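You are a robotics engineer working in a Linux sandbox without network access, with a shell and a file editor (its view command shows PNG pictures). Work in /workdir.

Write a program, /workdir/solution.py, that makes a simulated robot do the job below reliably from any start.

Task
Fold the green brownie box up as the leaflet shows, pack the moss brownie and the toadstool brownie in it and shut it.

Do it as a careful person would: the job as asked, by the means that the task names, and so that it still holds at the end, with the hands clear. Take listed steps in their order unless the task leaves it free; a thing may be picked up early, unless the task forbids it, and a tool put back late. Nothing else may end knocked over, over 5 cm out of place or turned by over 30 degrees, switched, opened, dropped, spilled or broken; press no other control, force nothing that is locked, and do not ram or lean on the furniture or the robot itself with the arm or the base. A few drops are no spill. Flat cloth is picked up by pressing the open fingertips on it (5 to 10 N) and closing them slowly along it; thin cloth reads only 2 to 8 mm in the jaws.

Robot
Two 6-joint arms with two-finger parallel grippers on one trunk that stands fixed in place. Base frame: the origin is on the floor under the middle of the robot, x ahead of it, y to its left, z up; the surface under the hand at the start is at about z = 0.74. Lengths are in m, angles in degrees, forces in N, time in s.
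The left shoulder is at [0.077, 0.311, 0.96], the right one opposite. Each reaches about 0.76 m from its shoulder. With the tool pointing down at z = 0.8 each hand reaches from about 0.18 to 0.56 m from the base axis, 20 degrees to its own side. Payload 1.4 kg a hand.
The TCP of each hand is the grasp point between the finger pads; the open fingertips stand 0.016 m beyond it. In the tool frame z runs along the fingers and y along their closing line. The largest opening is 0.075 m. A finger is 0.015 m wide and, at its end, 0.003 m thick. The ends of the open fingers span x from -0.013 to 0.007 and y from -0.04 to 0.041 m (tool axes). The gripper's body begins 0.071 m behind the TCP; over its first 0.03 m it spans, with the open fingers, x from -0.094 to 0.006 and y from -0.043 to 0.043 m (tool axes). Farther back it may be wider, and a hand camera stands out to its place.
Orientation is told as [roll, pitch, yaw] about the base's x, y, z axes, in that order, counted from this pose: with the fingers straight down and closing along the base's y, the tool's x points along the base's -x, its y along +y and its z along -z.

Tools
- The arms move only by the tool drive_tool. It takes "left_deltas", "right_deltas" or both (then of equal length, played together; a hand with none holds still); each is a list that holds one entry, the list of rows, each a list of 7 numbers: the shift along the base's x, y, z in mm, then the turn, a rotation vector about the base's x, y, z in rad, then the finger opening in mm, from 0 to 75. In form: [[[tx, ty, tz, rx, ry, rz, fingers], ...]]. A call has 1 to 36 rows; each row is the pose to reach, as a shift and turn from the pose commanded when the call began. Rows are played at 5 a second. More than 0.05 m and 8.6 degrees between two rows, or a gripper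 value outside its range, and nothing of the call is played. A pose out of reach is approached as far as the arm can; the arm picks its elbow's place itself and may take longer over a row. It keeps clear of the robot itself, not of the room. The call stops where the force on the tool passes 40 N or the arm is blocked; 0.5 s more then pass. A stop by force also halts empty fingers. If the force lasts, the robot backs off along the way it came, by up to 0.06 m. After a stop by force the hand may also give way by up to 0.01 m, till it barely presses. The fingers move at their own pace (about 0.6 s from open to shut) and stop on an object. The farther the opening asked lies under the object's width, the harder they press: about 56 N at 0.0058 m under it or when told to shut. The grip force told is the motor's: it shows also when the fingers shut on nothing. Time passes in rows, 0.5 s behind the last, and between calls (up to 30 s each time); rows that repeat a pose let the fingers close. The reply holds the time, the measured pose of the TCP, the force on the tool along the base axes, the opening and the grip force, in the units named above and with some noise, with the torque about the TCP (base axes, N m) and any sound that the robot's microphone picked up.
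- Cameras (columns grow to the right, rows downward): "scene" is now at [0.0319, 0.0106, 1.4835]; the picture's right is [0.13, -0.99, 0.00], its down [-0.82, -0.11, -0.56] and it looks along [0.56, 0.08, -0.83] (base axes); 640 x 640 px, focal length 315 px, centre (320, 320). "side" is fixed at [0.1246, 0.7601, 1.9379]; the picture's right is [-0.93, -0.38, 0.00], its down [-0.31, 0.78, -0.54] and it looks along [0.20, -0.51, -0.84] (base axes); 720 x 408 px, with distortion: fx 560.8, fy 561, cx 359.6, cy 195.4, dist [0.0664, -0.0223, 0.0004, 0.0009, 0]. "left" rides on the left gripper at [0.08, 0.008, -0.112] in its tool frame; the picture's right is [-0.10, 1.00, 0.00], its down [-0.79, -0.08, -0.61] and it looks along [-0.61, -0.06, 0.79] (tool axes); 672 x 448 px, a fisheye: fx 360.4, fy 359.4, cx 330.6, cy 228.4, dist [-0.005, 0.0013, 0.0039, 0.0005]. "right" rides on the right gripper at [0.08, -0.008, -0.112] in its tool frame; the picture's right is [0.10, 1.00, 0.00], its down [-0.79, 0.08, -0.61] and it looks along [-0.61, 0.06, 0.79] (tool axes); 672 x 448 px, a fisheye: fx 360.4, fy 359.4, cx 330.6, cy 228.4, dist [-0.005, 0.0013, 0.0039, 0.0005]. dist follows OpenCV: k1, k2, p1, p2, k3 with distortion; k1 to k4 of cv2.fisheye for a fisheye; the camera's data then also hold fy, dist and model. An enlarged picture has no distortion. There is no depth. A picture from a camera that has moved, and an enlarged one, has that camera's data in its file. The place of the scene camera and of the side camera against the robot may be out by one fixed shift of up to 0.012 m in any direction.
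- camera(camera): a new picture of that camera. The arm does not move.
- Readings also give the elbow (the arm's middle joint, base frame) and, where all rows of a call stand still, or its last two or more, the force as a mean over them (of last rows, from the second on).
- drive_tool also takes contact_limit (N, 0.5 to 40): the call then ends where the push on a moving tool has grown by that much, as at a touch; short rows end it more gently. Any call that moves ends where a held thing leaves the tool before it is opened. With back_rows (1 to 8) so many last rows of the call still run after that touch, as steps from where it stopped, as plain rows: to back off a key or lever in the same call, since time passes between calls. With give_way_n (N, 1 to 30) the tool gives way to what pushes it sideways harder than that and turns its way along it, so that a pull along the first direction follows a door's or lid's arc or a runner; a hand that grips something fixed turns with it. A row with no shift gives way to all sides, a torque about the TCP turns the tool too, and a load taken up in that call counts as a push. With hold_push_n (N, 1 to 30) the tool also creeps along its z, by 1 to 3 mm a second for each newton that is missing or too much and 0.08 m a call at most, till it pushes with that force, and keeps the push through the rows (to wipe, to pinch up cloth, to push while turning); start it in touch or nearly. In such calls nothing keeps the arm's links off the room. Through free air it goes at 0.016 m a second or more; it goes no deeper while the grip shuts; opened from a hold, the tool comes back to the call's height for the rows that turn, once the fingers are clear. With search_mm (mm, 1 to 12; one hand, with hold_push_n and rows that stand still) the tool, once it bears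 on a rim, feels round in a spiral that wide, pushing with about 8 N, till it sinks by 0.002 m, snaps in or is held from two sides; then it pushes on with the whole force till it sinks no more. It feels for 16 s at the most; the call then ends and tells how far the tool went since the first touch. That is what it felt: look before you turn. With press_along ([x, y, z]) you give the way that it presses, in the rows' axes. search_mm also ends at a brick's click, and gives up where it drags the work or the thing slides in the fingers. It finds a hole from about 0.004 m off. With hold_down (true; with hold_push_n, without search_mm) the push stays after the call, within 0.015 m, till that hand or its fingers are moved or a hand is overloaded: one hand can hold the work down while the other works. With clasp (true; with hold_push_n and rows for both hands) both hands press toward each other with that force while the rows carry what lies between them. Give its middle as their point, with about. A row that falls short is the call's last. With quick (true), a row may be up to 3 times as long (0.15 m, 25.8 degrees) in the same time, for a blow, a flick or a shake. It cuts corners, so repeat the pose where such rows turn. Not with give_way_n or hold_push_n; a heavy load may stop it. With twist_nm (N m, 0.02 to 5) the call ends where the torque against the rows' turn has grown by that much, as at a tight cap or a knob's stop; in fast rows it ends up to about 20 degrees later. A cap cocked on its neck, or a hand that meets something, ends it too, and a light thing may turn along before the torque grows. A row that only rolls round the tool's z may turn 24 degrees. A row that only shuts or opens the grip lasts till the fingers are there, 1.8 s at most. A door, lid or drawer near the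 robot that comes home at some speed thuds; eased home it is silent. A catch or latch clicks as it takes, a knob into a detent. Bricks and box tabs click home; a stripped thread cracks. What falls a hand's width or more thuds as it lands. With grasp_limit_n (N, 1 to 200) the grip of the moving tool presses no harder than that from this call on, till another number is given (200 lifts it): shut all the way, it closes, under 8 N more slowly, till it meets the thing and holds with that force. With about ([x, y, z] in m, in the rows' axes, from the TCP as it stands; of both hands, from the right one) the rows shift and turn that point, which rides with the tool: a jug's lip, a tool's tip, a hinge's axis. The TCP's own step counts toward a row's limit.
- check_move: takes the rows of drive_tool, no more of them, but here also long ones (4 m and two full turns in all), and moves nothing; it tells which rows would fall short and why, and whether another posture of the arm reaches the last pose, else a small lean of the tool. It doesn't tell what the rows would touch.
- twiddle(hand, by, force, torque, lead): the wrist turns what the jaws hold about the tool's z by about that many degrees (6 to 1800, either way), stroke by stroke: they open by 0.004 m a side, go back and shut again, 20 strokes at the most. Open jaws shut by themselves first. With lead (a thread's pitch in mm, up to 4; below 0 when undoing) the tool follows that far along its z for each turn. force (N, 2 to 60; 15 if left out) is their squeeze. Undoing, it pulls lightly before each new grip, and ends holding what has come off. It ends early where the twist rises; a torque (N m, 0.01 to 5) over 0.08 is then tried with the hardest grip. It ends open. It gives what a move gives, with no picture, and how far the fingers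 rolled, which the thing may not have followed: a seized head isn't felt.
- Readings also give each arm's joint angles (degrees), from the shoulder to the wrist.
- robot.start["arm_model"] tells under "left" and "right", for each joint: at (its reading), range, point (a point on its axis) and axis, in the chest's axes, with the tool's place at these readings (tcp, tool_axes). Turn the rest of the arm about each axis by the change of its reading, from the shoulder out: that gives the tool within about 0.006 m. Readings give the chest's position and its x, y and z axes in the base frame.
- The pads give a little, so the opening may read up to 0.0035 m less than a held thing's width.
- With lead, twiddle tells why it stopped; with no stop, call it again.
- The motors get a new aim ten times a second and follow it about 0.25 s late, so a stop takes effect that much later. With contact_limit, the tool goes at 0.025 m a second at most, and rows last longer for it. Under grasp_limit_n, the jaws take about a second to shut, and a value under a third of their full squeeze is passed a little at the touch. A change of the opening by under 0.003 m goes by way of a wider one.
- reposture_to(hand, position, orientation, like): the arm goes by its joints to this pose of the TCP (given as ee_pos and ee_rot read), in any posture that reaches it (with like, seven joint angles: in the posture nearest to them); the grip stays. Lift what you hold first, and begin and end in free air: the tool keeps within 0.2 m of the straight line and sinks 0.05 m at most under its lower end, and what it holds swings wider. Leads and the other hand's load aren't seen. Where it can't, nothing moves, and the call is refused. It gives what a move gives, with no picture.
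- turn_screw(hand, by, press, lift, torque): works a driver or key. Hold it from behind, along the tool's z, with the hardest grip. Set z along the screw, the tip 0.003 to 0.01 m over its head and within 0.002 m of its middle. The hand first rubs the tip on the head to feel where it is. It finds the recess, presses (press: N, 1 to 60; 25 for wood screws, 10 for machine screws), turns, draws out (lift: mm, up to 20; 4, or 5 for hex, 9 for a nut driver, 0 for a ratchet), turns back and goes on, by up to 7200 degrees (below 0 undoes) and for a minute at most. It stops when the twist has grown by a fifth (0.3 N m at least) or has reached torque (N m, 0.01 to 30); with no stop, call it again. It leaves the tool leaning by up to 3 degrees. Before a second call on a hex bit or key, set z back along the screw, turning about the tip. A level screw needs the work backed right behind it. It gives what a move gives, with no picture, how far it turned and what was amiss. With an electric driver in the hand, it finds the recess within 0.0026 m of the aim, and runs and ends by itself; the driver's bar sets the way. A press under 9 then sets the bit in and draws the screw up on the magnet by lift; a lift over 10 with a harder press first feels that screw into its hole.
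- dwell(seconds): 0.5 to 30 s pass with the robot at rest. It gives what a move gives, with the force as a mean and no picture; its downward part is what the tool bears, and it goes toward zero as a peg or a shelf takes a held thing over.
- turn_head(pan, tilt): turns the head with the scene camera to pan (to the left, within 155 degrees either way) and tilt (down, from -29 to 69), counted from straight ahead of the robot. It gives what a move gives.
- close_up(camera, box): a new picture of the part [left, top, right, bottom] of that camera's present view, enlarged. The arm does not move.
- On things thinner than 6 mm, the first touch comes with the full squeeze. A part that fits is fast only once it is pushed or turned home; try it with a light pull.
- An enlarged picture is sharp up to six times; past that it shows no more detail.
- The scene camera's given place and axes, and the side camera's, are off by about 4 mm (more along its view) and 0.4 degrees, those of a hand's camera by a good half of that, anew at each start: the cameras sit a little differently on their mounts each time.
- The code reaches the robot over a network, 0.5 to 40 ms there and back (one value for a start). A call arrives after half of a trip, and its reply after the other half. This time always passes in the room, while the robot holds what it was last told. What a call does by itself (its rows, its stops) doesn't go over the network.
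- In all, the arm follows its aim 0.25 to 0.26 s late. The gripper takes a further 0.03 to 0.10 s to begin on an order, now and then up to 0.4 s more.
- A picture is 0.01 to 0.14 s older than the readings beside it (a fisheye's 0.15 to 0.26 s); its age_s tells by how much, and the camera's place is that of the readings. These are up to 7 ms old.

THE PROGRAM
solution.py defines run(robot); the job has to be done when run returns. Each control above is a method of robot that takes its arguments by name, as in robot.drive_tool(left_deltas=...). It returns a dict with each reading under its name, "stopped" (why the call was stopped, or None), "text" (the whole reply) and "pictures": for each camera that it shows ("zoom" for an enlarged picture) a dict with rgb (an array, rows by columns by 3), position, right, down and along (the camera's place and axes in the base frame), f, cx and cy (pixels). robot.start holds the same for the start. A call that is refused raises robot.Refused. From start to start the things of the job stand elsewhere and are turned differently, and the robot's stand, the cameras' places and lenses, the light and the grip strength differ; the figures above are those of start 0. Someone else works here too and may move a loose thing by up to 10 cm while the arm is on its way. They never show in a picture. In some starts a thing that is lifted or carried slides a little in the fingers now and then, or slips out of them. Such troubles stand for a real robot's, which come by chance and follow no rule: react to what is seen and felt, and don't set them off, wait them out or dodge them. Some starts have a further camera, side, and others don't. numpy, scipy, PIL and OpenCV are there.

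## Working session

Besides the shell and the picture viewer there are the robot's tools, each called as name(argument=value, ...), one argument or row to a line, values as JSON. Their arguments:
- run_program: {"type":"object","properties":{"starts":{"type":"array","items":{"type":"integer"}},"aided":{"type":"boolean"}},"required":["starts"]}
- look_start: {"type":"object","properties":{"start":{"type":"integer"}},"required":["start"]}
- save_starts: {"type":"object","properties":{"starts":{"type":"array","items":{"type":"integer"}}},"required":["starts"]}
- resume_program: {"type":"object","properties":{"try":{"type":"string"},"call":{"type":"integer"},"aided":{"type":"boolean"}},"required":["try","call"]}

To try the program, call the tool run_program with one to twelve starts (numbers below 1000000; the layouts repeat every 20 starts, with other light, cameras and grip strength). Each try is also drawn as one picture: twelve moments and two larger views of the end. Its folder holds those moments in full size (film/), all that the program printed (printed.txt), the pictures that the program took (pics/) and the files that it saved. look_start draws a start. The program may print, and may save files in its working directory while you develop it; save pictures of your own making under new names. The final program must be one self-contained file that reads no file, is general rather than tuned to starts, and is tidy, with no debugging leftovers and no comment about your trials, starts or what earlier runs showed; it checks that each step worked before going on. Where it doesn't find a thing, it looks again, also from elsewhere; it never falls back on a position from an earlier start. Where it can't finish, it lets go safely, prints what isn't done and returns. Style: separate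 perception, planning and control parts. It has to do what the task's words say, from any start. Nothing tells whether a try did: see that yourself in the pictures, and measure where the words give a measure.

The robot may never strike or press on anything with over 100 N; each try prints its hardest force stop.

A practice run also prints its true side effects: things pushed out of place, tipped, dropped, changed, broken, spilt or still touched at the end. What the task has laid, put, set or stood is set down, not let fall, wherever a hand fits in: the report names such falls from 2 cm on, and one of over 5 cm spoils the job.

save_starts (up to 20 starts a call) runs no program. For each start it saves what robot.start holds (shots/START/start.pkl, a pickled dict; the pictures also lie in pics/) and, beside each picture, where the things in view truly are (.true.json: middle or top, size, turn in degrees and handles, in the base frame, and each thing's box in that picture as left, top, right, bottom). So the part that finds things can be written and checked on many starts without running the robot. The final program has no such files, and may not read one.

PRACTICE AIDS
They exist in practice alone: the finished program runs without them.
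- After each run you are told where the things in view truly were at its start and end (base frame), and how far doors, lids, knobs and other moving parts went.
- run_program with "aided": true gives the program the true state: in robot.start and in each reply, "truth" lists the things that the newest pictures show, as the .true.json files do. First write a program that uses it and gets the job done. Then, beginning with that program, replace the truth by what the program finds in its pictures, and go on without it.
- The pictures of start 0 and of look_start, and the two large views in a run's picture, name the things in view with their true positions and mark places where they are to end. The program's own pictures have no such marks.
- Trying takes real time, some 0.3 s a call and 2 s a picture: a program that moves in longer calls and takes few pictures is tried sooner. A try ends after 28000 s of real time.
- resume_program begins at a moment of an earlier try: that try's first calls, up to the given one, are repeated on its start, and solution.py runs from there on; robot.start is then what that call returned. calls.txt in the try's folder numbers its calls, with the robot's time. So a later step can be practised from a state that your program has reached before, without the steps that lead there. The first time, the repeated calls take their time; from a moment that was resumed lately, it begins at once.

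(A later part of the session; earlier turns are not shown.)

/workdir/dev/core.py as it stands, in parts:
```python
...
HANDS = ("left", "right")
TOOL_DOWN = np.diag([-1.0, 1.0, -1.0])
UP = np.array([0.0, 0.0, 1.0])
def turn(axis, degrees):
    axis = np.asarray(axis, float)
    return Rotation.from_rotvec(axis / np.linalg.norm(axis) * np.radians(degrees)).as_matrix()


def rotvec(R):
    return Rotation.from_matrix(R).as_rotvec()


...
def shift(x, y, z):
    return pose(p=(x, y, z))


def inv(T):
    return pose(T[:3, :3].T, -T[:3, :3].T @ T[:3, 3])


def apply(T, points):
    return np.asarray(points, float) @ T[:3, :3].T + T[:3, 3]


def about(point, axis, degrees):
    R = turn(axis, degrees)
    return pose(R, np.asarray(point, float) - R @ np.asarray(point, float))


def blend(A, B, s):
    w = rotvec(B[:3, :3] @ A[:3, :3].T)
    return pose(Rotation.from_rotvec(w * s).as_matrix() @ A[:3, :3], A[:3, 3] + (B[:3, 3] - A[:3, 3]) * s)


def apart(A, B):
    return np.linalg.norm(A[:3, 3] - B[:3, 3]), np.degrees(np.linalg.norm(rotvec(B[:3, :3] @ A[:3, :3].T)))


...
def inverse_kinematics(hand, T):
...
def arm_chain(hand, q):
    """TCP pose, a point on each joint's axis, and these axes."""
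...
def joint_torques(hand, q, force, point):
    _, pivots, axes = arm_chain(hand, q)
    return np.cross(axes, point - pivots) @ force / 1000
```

```bash
cd /workdir; cat > dev/ctl.py <<'EOF'


STIFFNESS = np.radians([70.0, 70.0, 70.0, 25.0, 10.0, 10.0])   # N m per degree of lag
DEAD_BAND = np.array([0.35, 1.2, 1.0, 0.9, 0.8, 0.7])
TIP = np.array([0.0, 0.0, 16.0])


class Blocked(Exception):
    pass


class Step:
    """A pose to pass; push is the force that the tool point `at` is to put on the work."""

    def __init__(self, T, gap=None, push=(0, 0, 0), at=TIP, rows=1):
        self.T, self.gap, self.push, self.at, self.rows = T, gap, np.asarray(push, float), np.asarray(at, float), rows


class Arms:
    def __init__(self, robot):
        self.robot, self.reading = robot, robot.start
        self.aim = {h: self.pose(h) for h in HANDS}
        self.jaws = {h: self.gap(h) for h in HANDS}
        self.push = {h: np.zeros(3) for h in HANDS}
        self.band = {h: {1: DEAD_BAND.copy(), -1: -DEAD_BAND} for h in HANDS}
        self.calls = 0

    def call(self, name, **arguments):
        reply = getattr(self.robot, name)(**arguments)
        self.calls += 1
        if "left_ee_pos" in reply:
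            self.reading = reply
        return reply

    def pose(self, hand):
        R = Rotation.from_euler("xyz", self.reading[hand + "_ee_rot"], degrees=True).as_matrix() @ TOOL_DOWN
        return pose(R, 1000 * np.array(self.reading[hand + "_ee_pos"]))

    def gap(self, hand):
        return 1000 * self.reading[hand + "_finger_gap"]

    def force(self, hand):
        return np.array(self.reading[hand + "_contact_force"])

    def _rows(self, hand, steps, pace, spin):
        T, gap, push = self.pose(hand), self.jaws[hand], self.push[hand]
        rest = inverse_kinematics(hand, T)
        low, high = self.band[hand][-1], self.band[hand][1]
        lead = np.clip(inverse_kinematics(hand, self.aim[hand]) - rest, low, high) * (not push.any())
        rows, way, since = [], np.zeros(6), np.zeros(6)
        for step in steps:
            distance, angle = apart(T, step.T)
            count = int(max(step.rows, np.ceil(distance / pace), np.ceil(angle / spin)))
            end_gap = gap if step.gap is None else step.gap
            for s in np.arange(1, count + 1) / count:
                here = blend(T, step.T, s)
                q = inverse_kinematics(hand, here)
                moves = np.abs(q - rest) > 0.12
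                since = np.where(moves, since * (np.sign(q - rest) == way) + np.abs(q - rest), since)
                way = np.where(moves, np.sign(q - rest), way)
                lead = np.where(moves, np.where(q > rest, high, low), lead)
                rest = np.where(moves, q, rest)
                load = joint_torques(hand, q, push + (step.push - push) * s, apply(here, step.at)) / STIFFNESS
                rows.append((arm_chain(hand, q + lead + load)[0], gap + (end_gap - gap) * s))
            T, gap, push = step.T, end_gap, step.push
        self.push[hand] = push
        return rows, way * (since > 0.12)

    def _learn(self, hand, way, before):
        q = inverse_kinematics(hand, self.pose(hand))
        lag = inverse_kinematics(hand, self.aim[hand]) - q
        for j in np.flatnonzero(way):
            side = int(way[j])
            band = self.band[hand][side]
            if abs(q[j] - before[j]) > 0.12 or side * lag[j] > side * band[j]:
                band[j] += 0.6 * (side * np.clip(side * lag[j], 0, 2.2 * DEAD_BAND[j]) - band[j])

    def move(self, pace=30.0, spin=6.0, free=True, options={}, **paths):
        planned = {h: self._rows(h, steps, pace, spin) for h, steps in paths.items()}
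        before = {h: inverse_kinematics(h, self.pose(h)) for h in paths}
        reply = self.play({h: rows for h, (rows, _) in planned.items()}, options)
        for h, (_, way) in planned.items():
            if free and not self.push[h].any():
                self._learn(h, way, before[h])
        return reply

    def play(self, rows, options={}):
        length = max(map(len, rows.values()))
        last, timeline = {h: (self.aim[h], self.jaws[h]) for h in rows}, []
        for k in range(length):
            row = {h: r[min(k, len(r) - 1)] for h, r in rows.items()}
            spans = np.array([apart(last[h][0], row[h][0]) for h in rows])
            parts = int(np.ceil(max(1, (spans / [48.0, 8.3]).max())))
            timeline += [{h: (blend(last[h][0], row[h][0], i / parts), row[h][1]) for h in rows}
                         for i in range(1, parts + 1)]
            last = row
        for start in range(0, len(timeline), 36):
            chunk = timeline[start:start + 36]
            deltas = {h + "_deltas": [[self._delta(h, *row[h]) for row in chunk]] for h in rows}
            reply = self.call("drive_tool", **deltas, **options)
            cut = reply["stopped"] or next((k + ": " + str(reply[k]) for k in reply if "out of reach" in k), None)
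            for h in rows:
                self.aim[h], self.jaws[h] = (self.pose(h), self.gap(h)) if cut else chunk[-1][h]
                if cut:
                    self.push[h] = np.zeros(3)
            if cut:
                raise Blocked(cut)
        return reply

    def _delta(self, hand, T, gap):
        A = self.aim[hand]
        return [*map(float, T[:3, 3] - A[:3, 3]), *map(float, rotvec(T[:3, :3] @ A[:3, :3].T)),
                float(np.clip(gap, 0, 75))]
EOF
cat > dev/dbg.py <<'EOF'


def fm(v,n=0): return '('+' '.join(f'%.{n}f'%x for x in v)+')'
def tr(r):
    t=r.get('truth',[])
    return t['things'] if isinstance(t,dict) else t
def short(r):
    o=[]
    for t in tr(r):
        if t['name']=='green brownie box': o.insert(0,f"box{fm(np.array(t['centre'])*1000)}y{(t['yaw'])%360-180:.0f}t{t['tilt']}")
        elif t['name'].startswith('green') and abs(t.get('now',0))>0.7: o.append(''.join(w[0] for w in t['name'].split()[3:])+f"={t['now']:.0f}")
    return ' '.join(o)
def true_box(r):
    for t in tr(r):
        if t['name']=='green brownie box': return pose(turn(UP,t['yaw']-180),[t['centre'][0]*1000,t['centre'][1]*1000,740])
def grip(az,tilt,spin): return turn(UP,az)@turn([0,1,0],-tilt)@turn(UP,spin)@TOOL_DOWN
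def at(P,R,local=TIP): return pose(R,np.array(P,float)-R@np.array(local,float))
class Spy:
    def __init__(s,a): s.a=a; s.cam={}
    def zoom(s,P,half=60,cam='side'):
        if cam not in s.cam: s.cam[cam]=s.a.call('camera',camera=cam)['pictures'][cam]
        p=s.cam[cam]; d=np.array(P)/1000-p['position']; z=d@p['along']
        u,v=p['cx']+p['f']*(d@p['right'])/z, p['cy']+p['f']*(d@p['down'])/z; H,W=p['rgb'].shape[:2]
        u=int(np.clip(u,half,W-half)); v=int(np.clip(v,half,H-half))
        return s.a.call('close_up',camera=cam,box=[u-half,v-half,u+half,v+half])
EOF
cat > dev/e5.py <<'EOF'
def run(robot):
    a=Arms(robot); B=true_box(robot.start); spy=Spy(a); h='right'
    def look(tag,pic=True):
        T=inv(B)@a.pose(h); g=a.gap(h)/2
        r=spy.zoom(apply(B,[-60,0,30])) if pic else {}
        print(a.calls,tag,fm(apply(T,[0,s*g,16]),1),fm(apply(T,[0,-s*g,16]),1),'F',fm(a.force(h)),'My',a.reading[h+'_moment'][1],'gap %.1f'%(2*g),a.reading[h+'_grip_force'],short(r))
    R=grip(0,1,90); s=np.sign(R[0,1]); tout=[0,-s*37.5,16]; ey=B[:3,1]
    a.move(right=[Step(B@at([-141,0,120],R,tout)),Step(B@at([-141,0,25],R,tout))]); look('25',0)
    for z in (14,8,4):
        a.move(right=[Step(B@at([-141,0,z],R,tout))],free=z>5); look(z,0)
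    T=B@at([-141,0,0],R,tout)
    a.move(right=[Step(T,push=[0,0,-22],rows=4)]); look('down',0)
    T=a.pose(h)
    for k in range(9):
        M=np.array(a.reading['right_moment'])-np.cross(T[:3,2]*.016,a.force(h))
        if M@ey<-0.1: break
        A=a.aim[h]; a.play({h:[(about(apply(A,TIP),ey,0.8)@A,75)]}); look(k,0)
    a.play({h:[(a.aim[h],55)]*6},dict(grasp_limit_n=12)); look('shut',0)
    T=a.pose(h); tin=[0,s*a.gap(h)/2,16]; piv=apply(T,tin)
    a.move(right=[Step(about(piv,ey,d)@T,push=[0,0,-22],at=tin) for d in range(3,37,3)]); look('rolled')
    a.call('camera',camera=h)
    a.play({h:[(a.aim[h],75)]*3}); look('open')
    a.call('dwell',seconds=10); look('wait')
    a.call('camera',camera=h)
EOF
cat > dev/mk.sh <<'EOF'
#!/bin/sh
cd /workdir/dev; cat "$@" > ../solution.py
EOF
chmod +x dev/mk.sh; dev/mk.sh core.py ctl.py dbg.py e5.py
```

```text
(no output)
```

run_program(
  starts=[13],
  aided=true,
)

```text
start 13: the program ran to its end; ended at 29 s after 15 calls; force stops 0; side effects: bake box is still touched; picture: runs/012_start13/film.png
truly, at the start (base frame, m): green brownie box middle [0.447, -0.144, 0.741], turned 179.0 degrees; moss brownie middle [0.452, 0.139, 0.758], turned -88.0 degrees; green brownie box inside top [0.447, -0.145, 0.743], turned 179.0 degrees; toadstool brownie middle [0.572, 0.142, 0.758], turned -88.0 degrees; green brownie box right side middle [0.344, -0.141, 0.741], turned to -0.0 degrees (shut 90.0, open 0.0); green brownie box right back ear middle [0.342, -0.239, 0.741], turned to 0.0 degrees (shut 90.0, open 0.0); green brownie box back wall middle [0.445, -0.247, 0.741], turned to -0.0 degrees (shut 90.0, open 0.0); cottage door middle [0.458, 0.422, 0.775], turned -90.0 degrees; wafer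 ridge roll middle [0.348, 0.37, 0.76], turned 0.0 degrees; green brownie box right front ear middle [0.347, -0.043, 0.741], turned to -0.0 degrees (shut 90.0, open 0.0); marble wafer board middle [0.348, 0.37, 0.748], turned -90.0 degrees; green brownie box right lid wing middle [0.352, -0.346, 0.741], turned to 0.0 degrees (shut 90.0, open 0.0); forked fir half middle [0.508, 0.412, 0.788], turned -90.0 degrees; green brownie box front wall middle [0.45, -0.04, 0.741], turned to -0.0 degrees (shut 90.0, open 0.0); green brownie box lid middle [0.442, -0.345, 0.741], turned to -0.0 degrees (shut 90.0, open 0.0); green brownie box left side middle [0.55, -0.146, 0.741], turned to -0.0 degrees (shut 90.0, open 0.0)
truly, at the end (base frame, m): green brownie box middle [0.446, -0.144, 0.741], turned 179.0 degrees; moss brownie middle [0.452, 0.139, 0.758], turned -88.0 degrees; green brownie box inside top [0.446, -0.145, 0.743], turned 179.0 degrees; toadstool brownie middle [0.572, 0.142, 0.758], turned -88.0 degrees; green brownie box right side middle [0.343, -0.141, 0.746], turned to 8.5 degrees (shut 90.0, open 0.0); green brownie box right back ear middle [0.341, -0.239, 0.746], turned to 0.1 degrees (shut 90.0, open 0.0); green brownie box right front ear middle [0.345, -0.044, 0.746], turned to 0.0 degrees (shut 90.0, open 0.0); green brownie box back wall middle [0.444, -0.247, 0.741], turned to 0.1 degrees (shut 90.0, open 0.0); green brownie box front wall middle [0.448, -0.04, 0.742], turned to 0.0 degrees (shut 90.0, open 0.0); green brownie box wall top middle [0.449, -0.005, 0.742], turned to -0.0 degrees (shut 90.0, open 0.0); green brownie box left side middle [0.549, -0.146, 0.742], turned to -0.0 degrees (shut 90.0, open 0.0); green brownie box inner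 wall middle [0.45, 0.029, 0.742], turned to -0.0 degrees (shut 90.0, open 0.0); green brownie box right lid wing middle [0.351, -0.346, 0.742], turned to 0.0 degrees (shut 90.0, open 0.0); green brownie box left back ear middle [0.547, -0.243, 0.742], turned to 0.0 degrees (shut 90.0, open 0.0); green brownie box left front ear middle [0.551, -0.048, 0.742], turned to -0.0 degrees (shut 90.0, open 0.0); green brownie box lid middle [0.441, -0.345, 0.742], turned to -0.1 degrees (shut 90.0, open 0.0)
truly, parts that move: green brownie box right side turns from 90 (shut) to 0 (open) degrees: -0 at the start, -0 to 8.5 on the way, 8.5 at the end; green brownie box right back ear turns from 90 (shut) to 0 (open) degrees: 0 at the start, 0 to 0.1 on the way, 0.1 at the end; green brownie box back wall turns from 90 (shut) to 0 (open) degrees: -0 at the start, -0 to 0.1 on the way, 0.1 at the end; green brownie box right front ear turns from 90 (shut) to 0 (open) degrees: -0 at the start, -0 to -0 on the way, 0 at the end; green brownie box right lid wing turns from 90 (shut) to 0 (open) degrees: 0 at the start, 0 to 0 on the way, 0 at the end; green brownie box front wall turns from 90 (shut) to 0 (open) degrees: -0 at the start, -0 to -0 on the way, 0 at the end; green brownie box lid turns from 90 (shut) to 0 (open) degrees: -0 at the start, -0.1 to -0 on the way, -0.1 at the end; green brownie box left side turns from 90 (shut) to 0 (open) degrees: -0 at the start, -0 to -0 on the way, -0 at the end
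1 25 (-73.4 -6.6 22.9) (-148.6 -7.1 23.5) F (0 -0 2) My 0.08 gap 75.2 0.1 
2 14 (-64.2 0.7 15.7) (-139.4 0.4 13.9) F (-3 -4 2) My 0.09 gap 75.2 0.1 
3 8 (-66.1 1.3 9.1) (-141.3 1.2 7.4) F (0 -2 3) My 0.09 gap 75.2 0.1 
4 4 (-65.8 -0.7 6.3) (-141.0 -0.3 4.9) F (-5 -3 2) My 0.09 gap 75.2 0.1 
5 down (-68.3 -0.6 -0.4) (-142.7 -0.3 -1.0) F (-5 -1 26) My -0.95 gap 74.4 0.0 
6 shut (-68.1 -0.8 -0.7) (-137.3 -0.7 -1.7) F (-7 -0 26) My -0.89 gap 69.2 13.9 
9 rolled (-69.4 -0.5 1.4) (-115.5 -1.3 34.0) F (-2 -0 20) My -0.61 gap 56.4 0.0 box(446 -143 741)y-1t0 rs=8
12 open (-69.5 -0.7 1.6) (-128.3 -1.6 46.4) F (2 2 20) My -0.74 gap 74.0 0.2 box(446 -143 741)y-1t0 rs=8
14 wait (-69.8 -0.9 1.5) (-128.6 -1.9 46.5) F (2 1 21) My -0.77 gap 74.0 0.1 box(446 -144 741)y-1t0 rs=8
```

```bash
cd /workdir
python3 - <<'EOF'
s=open('dev/e5.py').read()
i=s.index("    a.move(right=[Step(about(piv")
s=s[:i]+'''    a.move(right=[Step(about(piv,ey,d)@T,push=[0,0,-22],at=tin) for d in range(3,28,3)]); look('rolled')
    a.play({h:[(a.aim[h],75)]*3}); look('open')
    R=grip(0,30,90); RL=grip(-60,35,0); tout=[0,-s*39,16]
    a.move(right=[Step(shift(0,0,40)@a.pose(h)),Step(B@at([-160,-40,40],R,tout))])
    a.move(left=[Step(B@at([45,100,190],RL),0),Step(B@at([45,50,30],RL))],right=[Step(B@at([-150,-40,12],R,tout))])
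    a.move(left=[Step(B@at([45,50,18],RL))],right=[Step(B@at([-145,-40,4],R,tout))])
    a.move(left=[Step(B@at([45,50,9],RL),push=[0,0,-20],rows=5)]); look('held')
    def arc(d,r=48): return Step(B@at([-71.5-r*np.cos(np.radians(d)),-40,r*np.sin(np.radians(d))],R,tout))
    a.move(pace=6,right=[arc(5,52)]); look('under')
    last=5
    for top,wait in ((30,0),(45,0),(60,0),(90,0),(90,20),(120,0),(140,0)):
        a.move(pace=8,right=[arc(d) for d in np.linspace(last,top,6)]); look(top)
        if wait: a.call('dwell',seconds=wait); look('waited')
        last=max(top-50,5)
        a.move(pace=8,right=[arc(d) for d in np.linspace(top,last,6)]); look('back')
    a.call('dwell',seconds=25); look('wait')
'''
open('dev/e6.py','w').write(s)
EOF
dev/mk.sh core.py ctl.py dbg.py e6.py
```

```text
(no output)
```

run_program(
  starts=[13],
  aided=true,
)

```text
start 13: the program ran to its end; ended at 114 s after 50 calls; force stops 0; side effects: bake box is still touched; picture: runs/013_start13/film.png
truly, at the start (base frame, m): green brownie box middle [0.447, -0.144, 0.741], turned 179.0 degrees; moss brownie middle [0.452, 0.139, 0.758], turned -88.0 degrees; green brownie box inside top [0.447, -0.145, 0.743], turned 179.0 degrees; toadstool brownie middle [0.572, 0.142, 0.758], turned -88.0 degrees; green brownie box right side middle [0.344, -0.141, 0.741], turned to -0.0 degrees (shut 90.0, open 0.0); green brownie box right back ear middle [0.342, -0.239, 0.741], turned to 0.0 degrees (shut 90.0, open 0.0); green brownie box back wall middle [0.445, -0.247, 0.741], turned to -0.0 degrees (shut 90.0, open 0.0); cottage door middle [0.458, 0.422, 0.775], turned -90.0 degrees; wafer ridge roll middle [0.348, 0.37, 0.76], turned 0.0 degrees; green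 brownie box right front ear middle [0.347, -0.043, 0.741], turned to -0.0 degrees (shut 90.0, open 0.0); marble wafer board middle [0.348, 0.37, 0.748], turned -90.0 degrees; green brownie box right lid wing middle [0.352, -0.346, 0.741], turned to 0.0 degrees (shut 90.0, open 0.0); forked fir half middle [0.508, 0.412, 0.788], turned -90.0 degrees; green brownie box front wall middle [0.45, -0.04, 0.741], turned to -0.0 degrees (shut 90.0, open 0.0); green brownie box lid middle [0.442, -0.345, 0.741], turned to -0.0 degrees (shut 90.0, open 0.0); green brownie box left side middle [0.55, -0.146, 0.741], turned to -0.0 degrees (shut 90.0, open 0.0)
truly, at the end (base frame, m): green brownie box middle [0.469, -0.161, 0.741], turned -170.0 degrees; moss brownie middle [0.452, 0.139, 0.758], turned -88.0 degrees; green brownie box inside top [0.469, -0.163, 0.743], turned -170.0 degrees; toadstool brownie middle [0.572, 0.142, 0.758], turned -88.0 degrees; green brownie box front wall middle [0.451, -0.06, 0.742], turned to 0.4 degrees (shut 90.0, open 0.0); green brownie box left front ear middle [0.554, -0.048, 0.742], turned to 0.9 degrees (shut 90.0, open 0.0); green brownie box right side middle [0.371, -0.178, 0.757], turned to 28.5 degrees (shut 90.0, open 0.0); green brownie box wall top middle [0.445, -0.025, 0.742], turned to -0.0 degrees (shut 90.0, open 0.0); green brownie box left side middle [0.57, -0.144, 0.742], turned to 0.4 degrees (shut 90.0, open 0.0); green brownie box right back ear middle [0.387, -0.274, 0.757], turned to 0.1 degrees (shut 90.0, open 0.0); green brownie box inner wall middle [0.44, 0.009, 0.742], turned to -0.0 degrees (shut 90.0, open 0.0); green brownie box right front ear middle [0.354, -0.082, 0.757], turned to -0.0 degrees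 (shut 90.0, open 0.0); green brownie box back wall middle [0.486, -0.263, 0.742], turned to -0.0 degrees (shut 90.0, open 0.0); green brownie box left back ear middle [0.587, -0.24, 0.742], turned to 0.0 degrees (shut 90.0, open 0.0); green brownie box right lid wing middle [0.414, -0.378, 0.742], turned to 0.0 degrees (shut 90.0, open 0.0); green brownie box lid middle [0.502, -0.36, 0.742], turned to -0.0 degrees (shut 90.0, open 0.0)
truly, parts that move: green brownie box right side turns from 90 (shut) to 0 (open) degrees: -0 at the start, -0 to 58.5 on the way, 28.5 at the end; green brownie box right back ear turns from 90 (shut) to 0 (open) degrees: 0 at the start, 0 to 0.1 on the way, 0.1 at the end; green brownie box back wall turns from 90 (shut) to 0 (open) degrees: -0 at the start, -0.7 to 0.1 on the way, -0 at the end; green brownie box right front ear turns from 90 (shut) to 0 (open) degrees: -0 at the start, -0 to -0 on the way, -0 at the end; green brownie box right lid wing turns from 90 (shut) to 0 (open) degrees: 0 at the start, 0 to 0 on the way, 0 at the end; green brownie box front wall turns from 90 (shut) to 0 (open) degrees: -0 at the start, -0 to 0.6 on the way, 0.4 at the end; green brownie box lid turns from 90 (shut) to 0 (open) degrees: -0 at the start, -0.1 to 0.2 on the way, -0 at the end; green brownie box left side turns from 90 (shut) to 0 (open) degrees: -0 at the start, -0 to 0.5 on the way, 0.4 at the end
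gap 75.2 0.1 
4 4 (-65.8 -0.7 6.3) (-141.0 -0.3 4.9) F (-5 -3 2) My 0.09 gap 75.2 0.1 
5 down (-68.3 -0.6 -0.4) (-142.7 -0.3 -1.0) F (-5 -1 26) My -0.95 gap 74.4 0.0 
6 shut (-68.1 -0.8 -0.7) (-137.3 -0.7 -1.7) F (-7 -0 26) My -0.89 gap 69.2 13.9 
9 rolled (-70.7 -0.4 1.1) (-121.6 -1.1 26.2) F (-1 0 22) My -0.71 gap 56.8 0.0 box(446 -143 741)y-1t0 rs=8
11 open (-70.6 -0.6 1.2) (-135.8 -1.1 36.2) F (-0 1 24) My -0.86 gap 74.0 0.1 box(446 -143 741)y-1t0 rs=8
16 held (-74.2 -36.2 44.5) (-138.5 -35.8 6.3) F (-4 -2 4) My 0.01 gap 74.8 0.1 box(446 -143 741)y-1t0 rs=8 lfe=1
18 under (-64.9 -43.0 37.3) (-131.0 -43.1 1.5) F (-7 -2 3) My -0.1 gap 75.2 0.4 box(447 -145 741)y0t0 rs=7 lfe=1
20 30 (-56.5 -46.0 53.2) (-123.1 -47.0 18.3) F (-4 -0 -7) My -0.21 gap 75.2 0.5 box(449 -147 742)y1t0 rs=23 lfe=1
22 back (-61.2 -44.5 38.7) (-127.5 -44.8 3.1) F (-1 -0 4) My 0.2 gap 75.2 0.8 box(449 -147 741)y1t0 rs=10 lfe=1
24 45 (-47.5 -46.9 65.7) (-114.1 -47.8 30.8) F (-2 -1 -8) My -0.13 gap 75.2 0.5 box(451 -148 742)y2t0 rs=36 lfe=1
26 back (-55.9 -44.2 39.2) (-121.7 -45.0 2.8) F (1 -1 3) My 0.16 gap 75.2 0.5 box(451 -148 741)y2t0 rs=14 lfe=1
28 60 (-37.5 -47.1 72.9) (-103.9 -48.2 37.7) F (-3 -1 -8) My -0.16 gap 75.2 1.0 box(455 -151 742)y4t0 rs=43 lfe=1
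30 back (-52.9 -39.9 47.8) (-117.8 -40.2 10.6) F (1 -1 4) My 0.17 gap 74.8 0.5 box(455 -151 741)y4t0 rs=19 lfe=1
32 90 (-19.0 -48.7 78.2) (-86.1 -50.0 44.3) F (-10 -4 1) My -0.03 gap 75.2 0.4 box(461 -156 741)y8t0 rs=55 lfe=1
34 back (-42.9 -42.3 69.0) (-107.9 -42.3 32.0) F (1 -1 4) My 0.16 gap 74.8 0.3 box(462 -156 741)y8t0 rs=33 lfe=1
36 90 (-15.1 -45.6 81.4) (-81.9 -46.6 47.0) F (-8 -3 2) My -0.02 gap 75.2 0.6 box(465 -158 741)y10t0 rs=57 lfe=1
38 waited (-11.8 -46.8 82.3) (-78.6 -47.9 47.7) F (-7 -3 2) My 0.05 gap 75.2 0.8 box(467 -160 741)y10t0 rs=58 lfe=1
40 back (-39.3 -36.2 72.3) (-103.5 -35.9 34.0) F (1 -1 4) My 0.15 gap 74.8 0.1 box(468 -160 741)y10t0 rs=29 lfe=1
42 120 (27.2 -37.5 88.5) (-36.4 -37.1 49.1) F (-6 -3 2) My 0.07 gap 74.8 0.0 box(468 -160 741)y10t0 lfe=1 rs=28
44 back (-19.3 -37.9 87.3) (-83.8 -37.4 49.3) F (6 2 -2) My 0.17 gap 74.8 0.1 box(468 -160 741)y10t0 rs=28 lfe=1
46 140 (31.7 -38.8 75.0) (-32.2 -38.9 36.9) F (-10 -3 5) My -0.36 gap 74.4 0.0 box(468 -160 741)y10t0 lfe=1 rs=28
48 back (-2.9 -37.9 88.9) (-67.2 -38.2 50.7) F (6 2 -4) My -0.07 gap 74.8 0.0 box(468 -160 741)y10t0 lfe=1 rs=28
50 wait (-5.0 -38.4 89.0) (-69.4 -38.6 50.9) F (5 1 -3) My -0.05 gap 74.8 0.1 box(469 -161 741)y10t0 lfe=1 rs=28
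```

```bash
cd /workdir
cat > dev/e7.py <<'EOF'
import pickle
def run(robot):
    a=Arms(robot); B=true_box(robot.start); L=[]
    for h,P,Rs in (('right',[0,-20,3],[grip(0,0,90),grip(0,30,90),grip(60,35,0),grip(130,30,0)]),('left',[0,50,3],[grip(-60,35,0),grip(-100,30,90),grip(-30,20,0)])):
        for R in Rs:
            try:
                a.move(**{h:[Step(B@shift(0,0,100)@at(P,R),0),Step(B@shift(0,0,20)@at(P,R),0)]})
                a.move(**{h:[Step(B@shift(0,0,-3)@at(P,R),0,rows=4)]},free=False)
                T=a.pose(h)
                for f in (0,8,16,24):
                    a.move(**{h:[Step(T,0,push=[0,0,-f],rows=3)]},free=False)
                    L.append((h,a.aim[h],a.pose(h),a.force(h),np.array(a.reading[h+'_moment'])))
                    print(h,f,fm(a.pose(h)[:3,3]-T[:3,3]),fm(a.force(h)),fm(inverse_kinematics(h,a.aim[h])-inverse_kinematics(h,a.pose(h)),1))
                a.move(**{h:[Step(T,0,rows=2),Step(shift(0,0,100)@T)]})
            except Blocked as e: print(e)
        if h=='right': a.move(right=[Step(at([300,-350,950],grip(0,0,0)))])
    pickle.dump(L,open('log.pkl','wb'))
EOF
dev/mk.sh core.py ctl.py dbg.py e7.py
```

```text
(no output)
```

run_program(
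  starts=[10],
)

```text
start 10: the program crashed; ended at 0 s after 0 calls; force stops 0; side effects: none; picture: runs/014_start10/film.png
truly, at the start (base frame, m): green brownie box middle [0.301, -0.074, 0.741], turned -179.0 degrees; moss brownie middle [0.508, 0.193, 0.758], turned 91.0 degrees; green brownie box inside top [0.301, -0.075, 0.743], turned -179.0 degrees; toadstool brownie middle [0.388, 0.19, 0.758], turned 91.0 degrees; wafer ridge roll middle [0.298, 0.47, 0.76], turned 0.0 degrees; cottage door middle [0.408, 0.522, 0.775], turned -90.0 degrees; green brownie box right side middle [0.198, -0.075, 0.741], turned to -0.0 degrees (shut 90.0, open 0.0); marble wafer board middle [0.298, 0.47, 0.748], turned -90.0 degrees; green brownie box front wall middle [0.299, 0.03, 0.741], turned to -0.0 degrees (shut 90.0, open 0.0); green brownie box right front ear middle [0.196, 0.023, 0.741], turned to -0.0 degrees (shut 90.0, open 0.0); green brownie box back wall middle [0.302, -0.177, 0.741], turned to -0.0 degrees (shut 90.0, open 0.0); forked fir half middle [0.458, 0.512, 0.788], turned -90.0 degrees; green brownie box right back ear middle [0.199, -0.173, 0.741], turned to 0.0 degrees (shut 90.0, open 0.0); green brownie box wall top middle [0.299, 0.064, 0.741], turned to -0.0 degrees (shut 90.0, open 0.0); green brownie box left side middle [0.404, -0.072, 0.741], turned to -0.0 degrees (shut 90.0, open 0.0); cottage fence middle [0.408, 0.425, 0.771], turned -90.0 degrees
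truly, at the end (base frame, m): green brownie box middle [0.301, -0.074, 0.741], turned -179.0 degrees; moss brownie middle [0.508, 0.193, 0.758], turned 91.0 degrees; green brownie box inside top [0.301, -0.075, 0.743], turned -179.0 degrees; toadstool brownie middle [0.388, 0.19, 0.758], turned 91.0 degrees; wafer ridge roll middle [0.298, 0.47, 0.76], turned 0.0 degrees; cottage door middle [0.408, 0.522, 0.775], turned -90.0 degrees; green brownie box right side middle [0.198, -0.075, 0.741], turned to -0.0 degrees (shut 90.0, open 0.0); marble wafer board middle [0.298, 0.47, 0.748], turned -90.0 degrees; green brownie box front wall middle [0.299, 0.03, 0.741], turned to -0.0 degrees (shut 90.0, open 0.0); green brownie box right front ear middle [0.196, 0.023, 0.741], turned to -0.0 degrees (shut 90.0, open 0.0); green brownie box back wall middle [0.302, -0.177, 0.741], turned to -0.0 degrees (shut 90.0, open 0.0); forked fir half middle [0.458, 0.512, 0.788], turned -90.0 degrees; green brownie box right back ear middle [0.199, -0.173, 0.741], turned to 0.0 degrees (shut 90.0, open 0.0); green brownie box wall top middle [0.299, 0.064, 0.741], turned to -0.0 degrees (shut 90.0, open 0.0); green brownie box left side middle [0.404, -0.072, 0.741], turned to -0.0 degrees (shut 90.0, open 0.0); cottage fence middle [0.408, 0.425, 0.771], turned -90.0 degrees
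truly, parts that move: green brownie box right side turns from 90 (shut) to 0 (open) degrees: -0 at the start, -0 to -0 on the way, -0 at the end; green brownie box front wall turns from 90 (shut) to 0 (open) degrees: -0 at the start, -0 to -0 on the way, -0 at the end; green brownie box right front ear turns from 90 (shut) to 0 (open) degrees: -0 at the start, -0 to -0 on the way, -0 at the end; green brownie box back wall turns from 90 (shut) to 0 (open) degrees: -0 at the start, -0 to -0 on the way, -0 at the end; green brownie box right back ear turns from 90 (shut) to 0 (open) degrees: 0 at the start, 0 to 0 on the way, 0 at the end; green brownie box wall top turns from 90 (shut) to 0 (open) degrees: -0 at the start, -0 to -0 on the way, -0 at the end; green brownie box left side turns from 90 (shut) to 0 (open) degrees: -0 at the start, -0 to -0 on the way, -0 at the end
Traceback (most recent call last):
  File "solution.py", line 241, in run
    a.move(**{h:[Step(B@shift(0,0,100)@at(P,R),0),Step(B@shift(0,0,20)@at(P,R),0)]})
                      ~^~~~~~~~~~~~~~~
ValueError: matmul: Input operand 0 does not have enough dimensions (has 0, gufunc core with signature (n?,k),(k,m?)->(n?,m?) requires 1)
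```

```bash
cd /workdir; ls runs/014*/
```

```text
film
film.png
pics
printed.txt
solution.py
```

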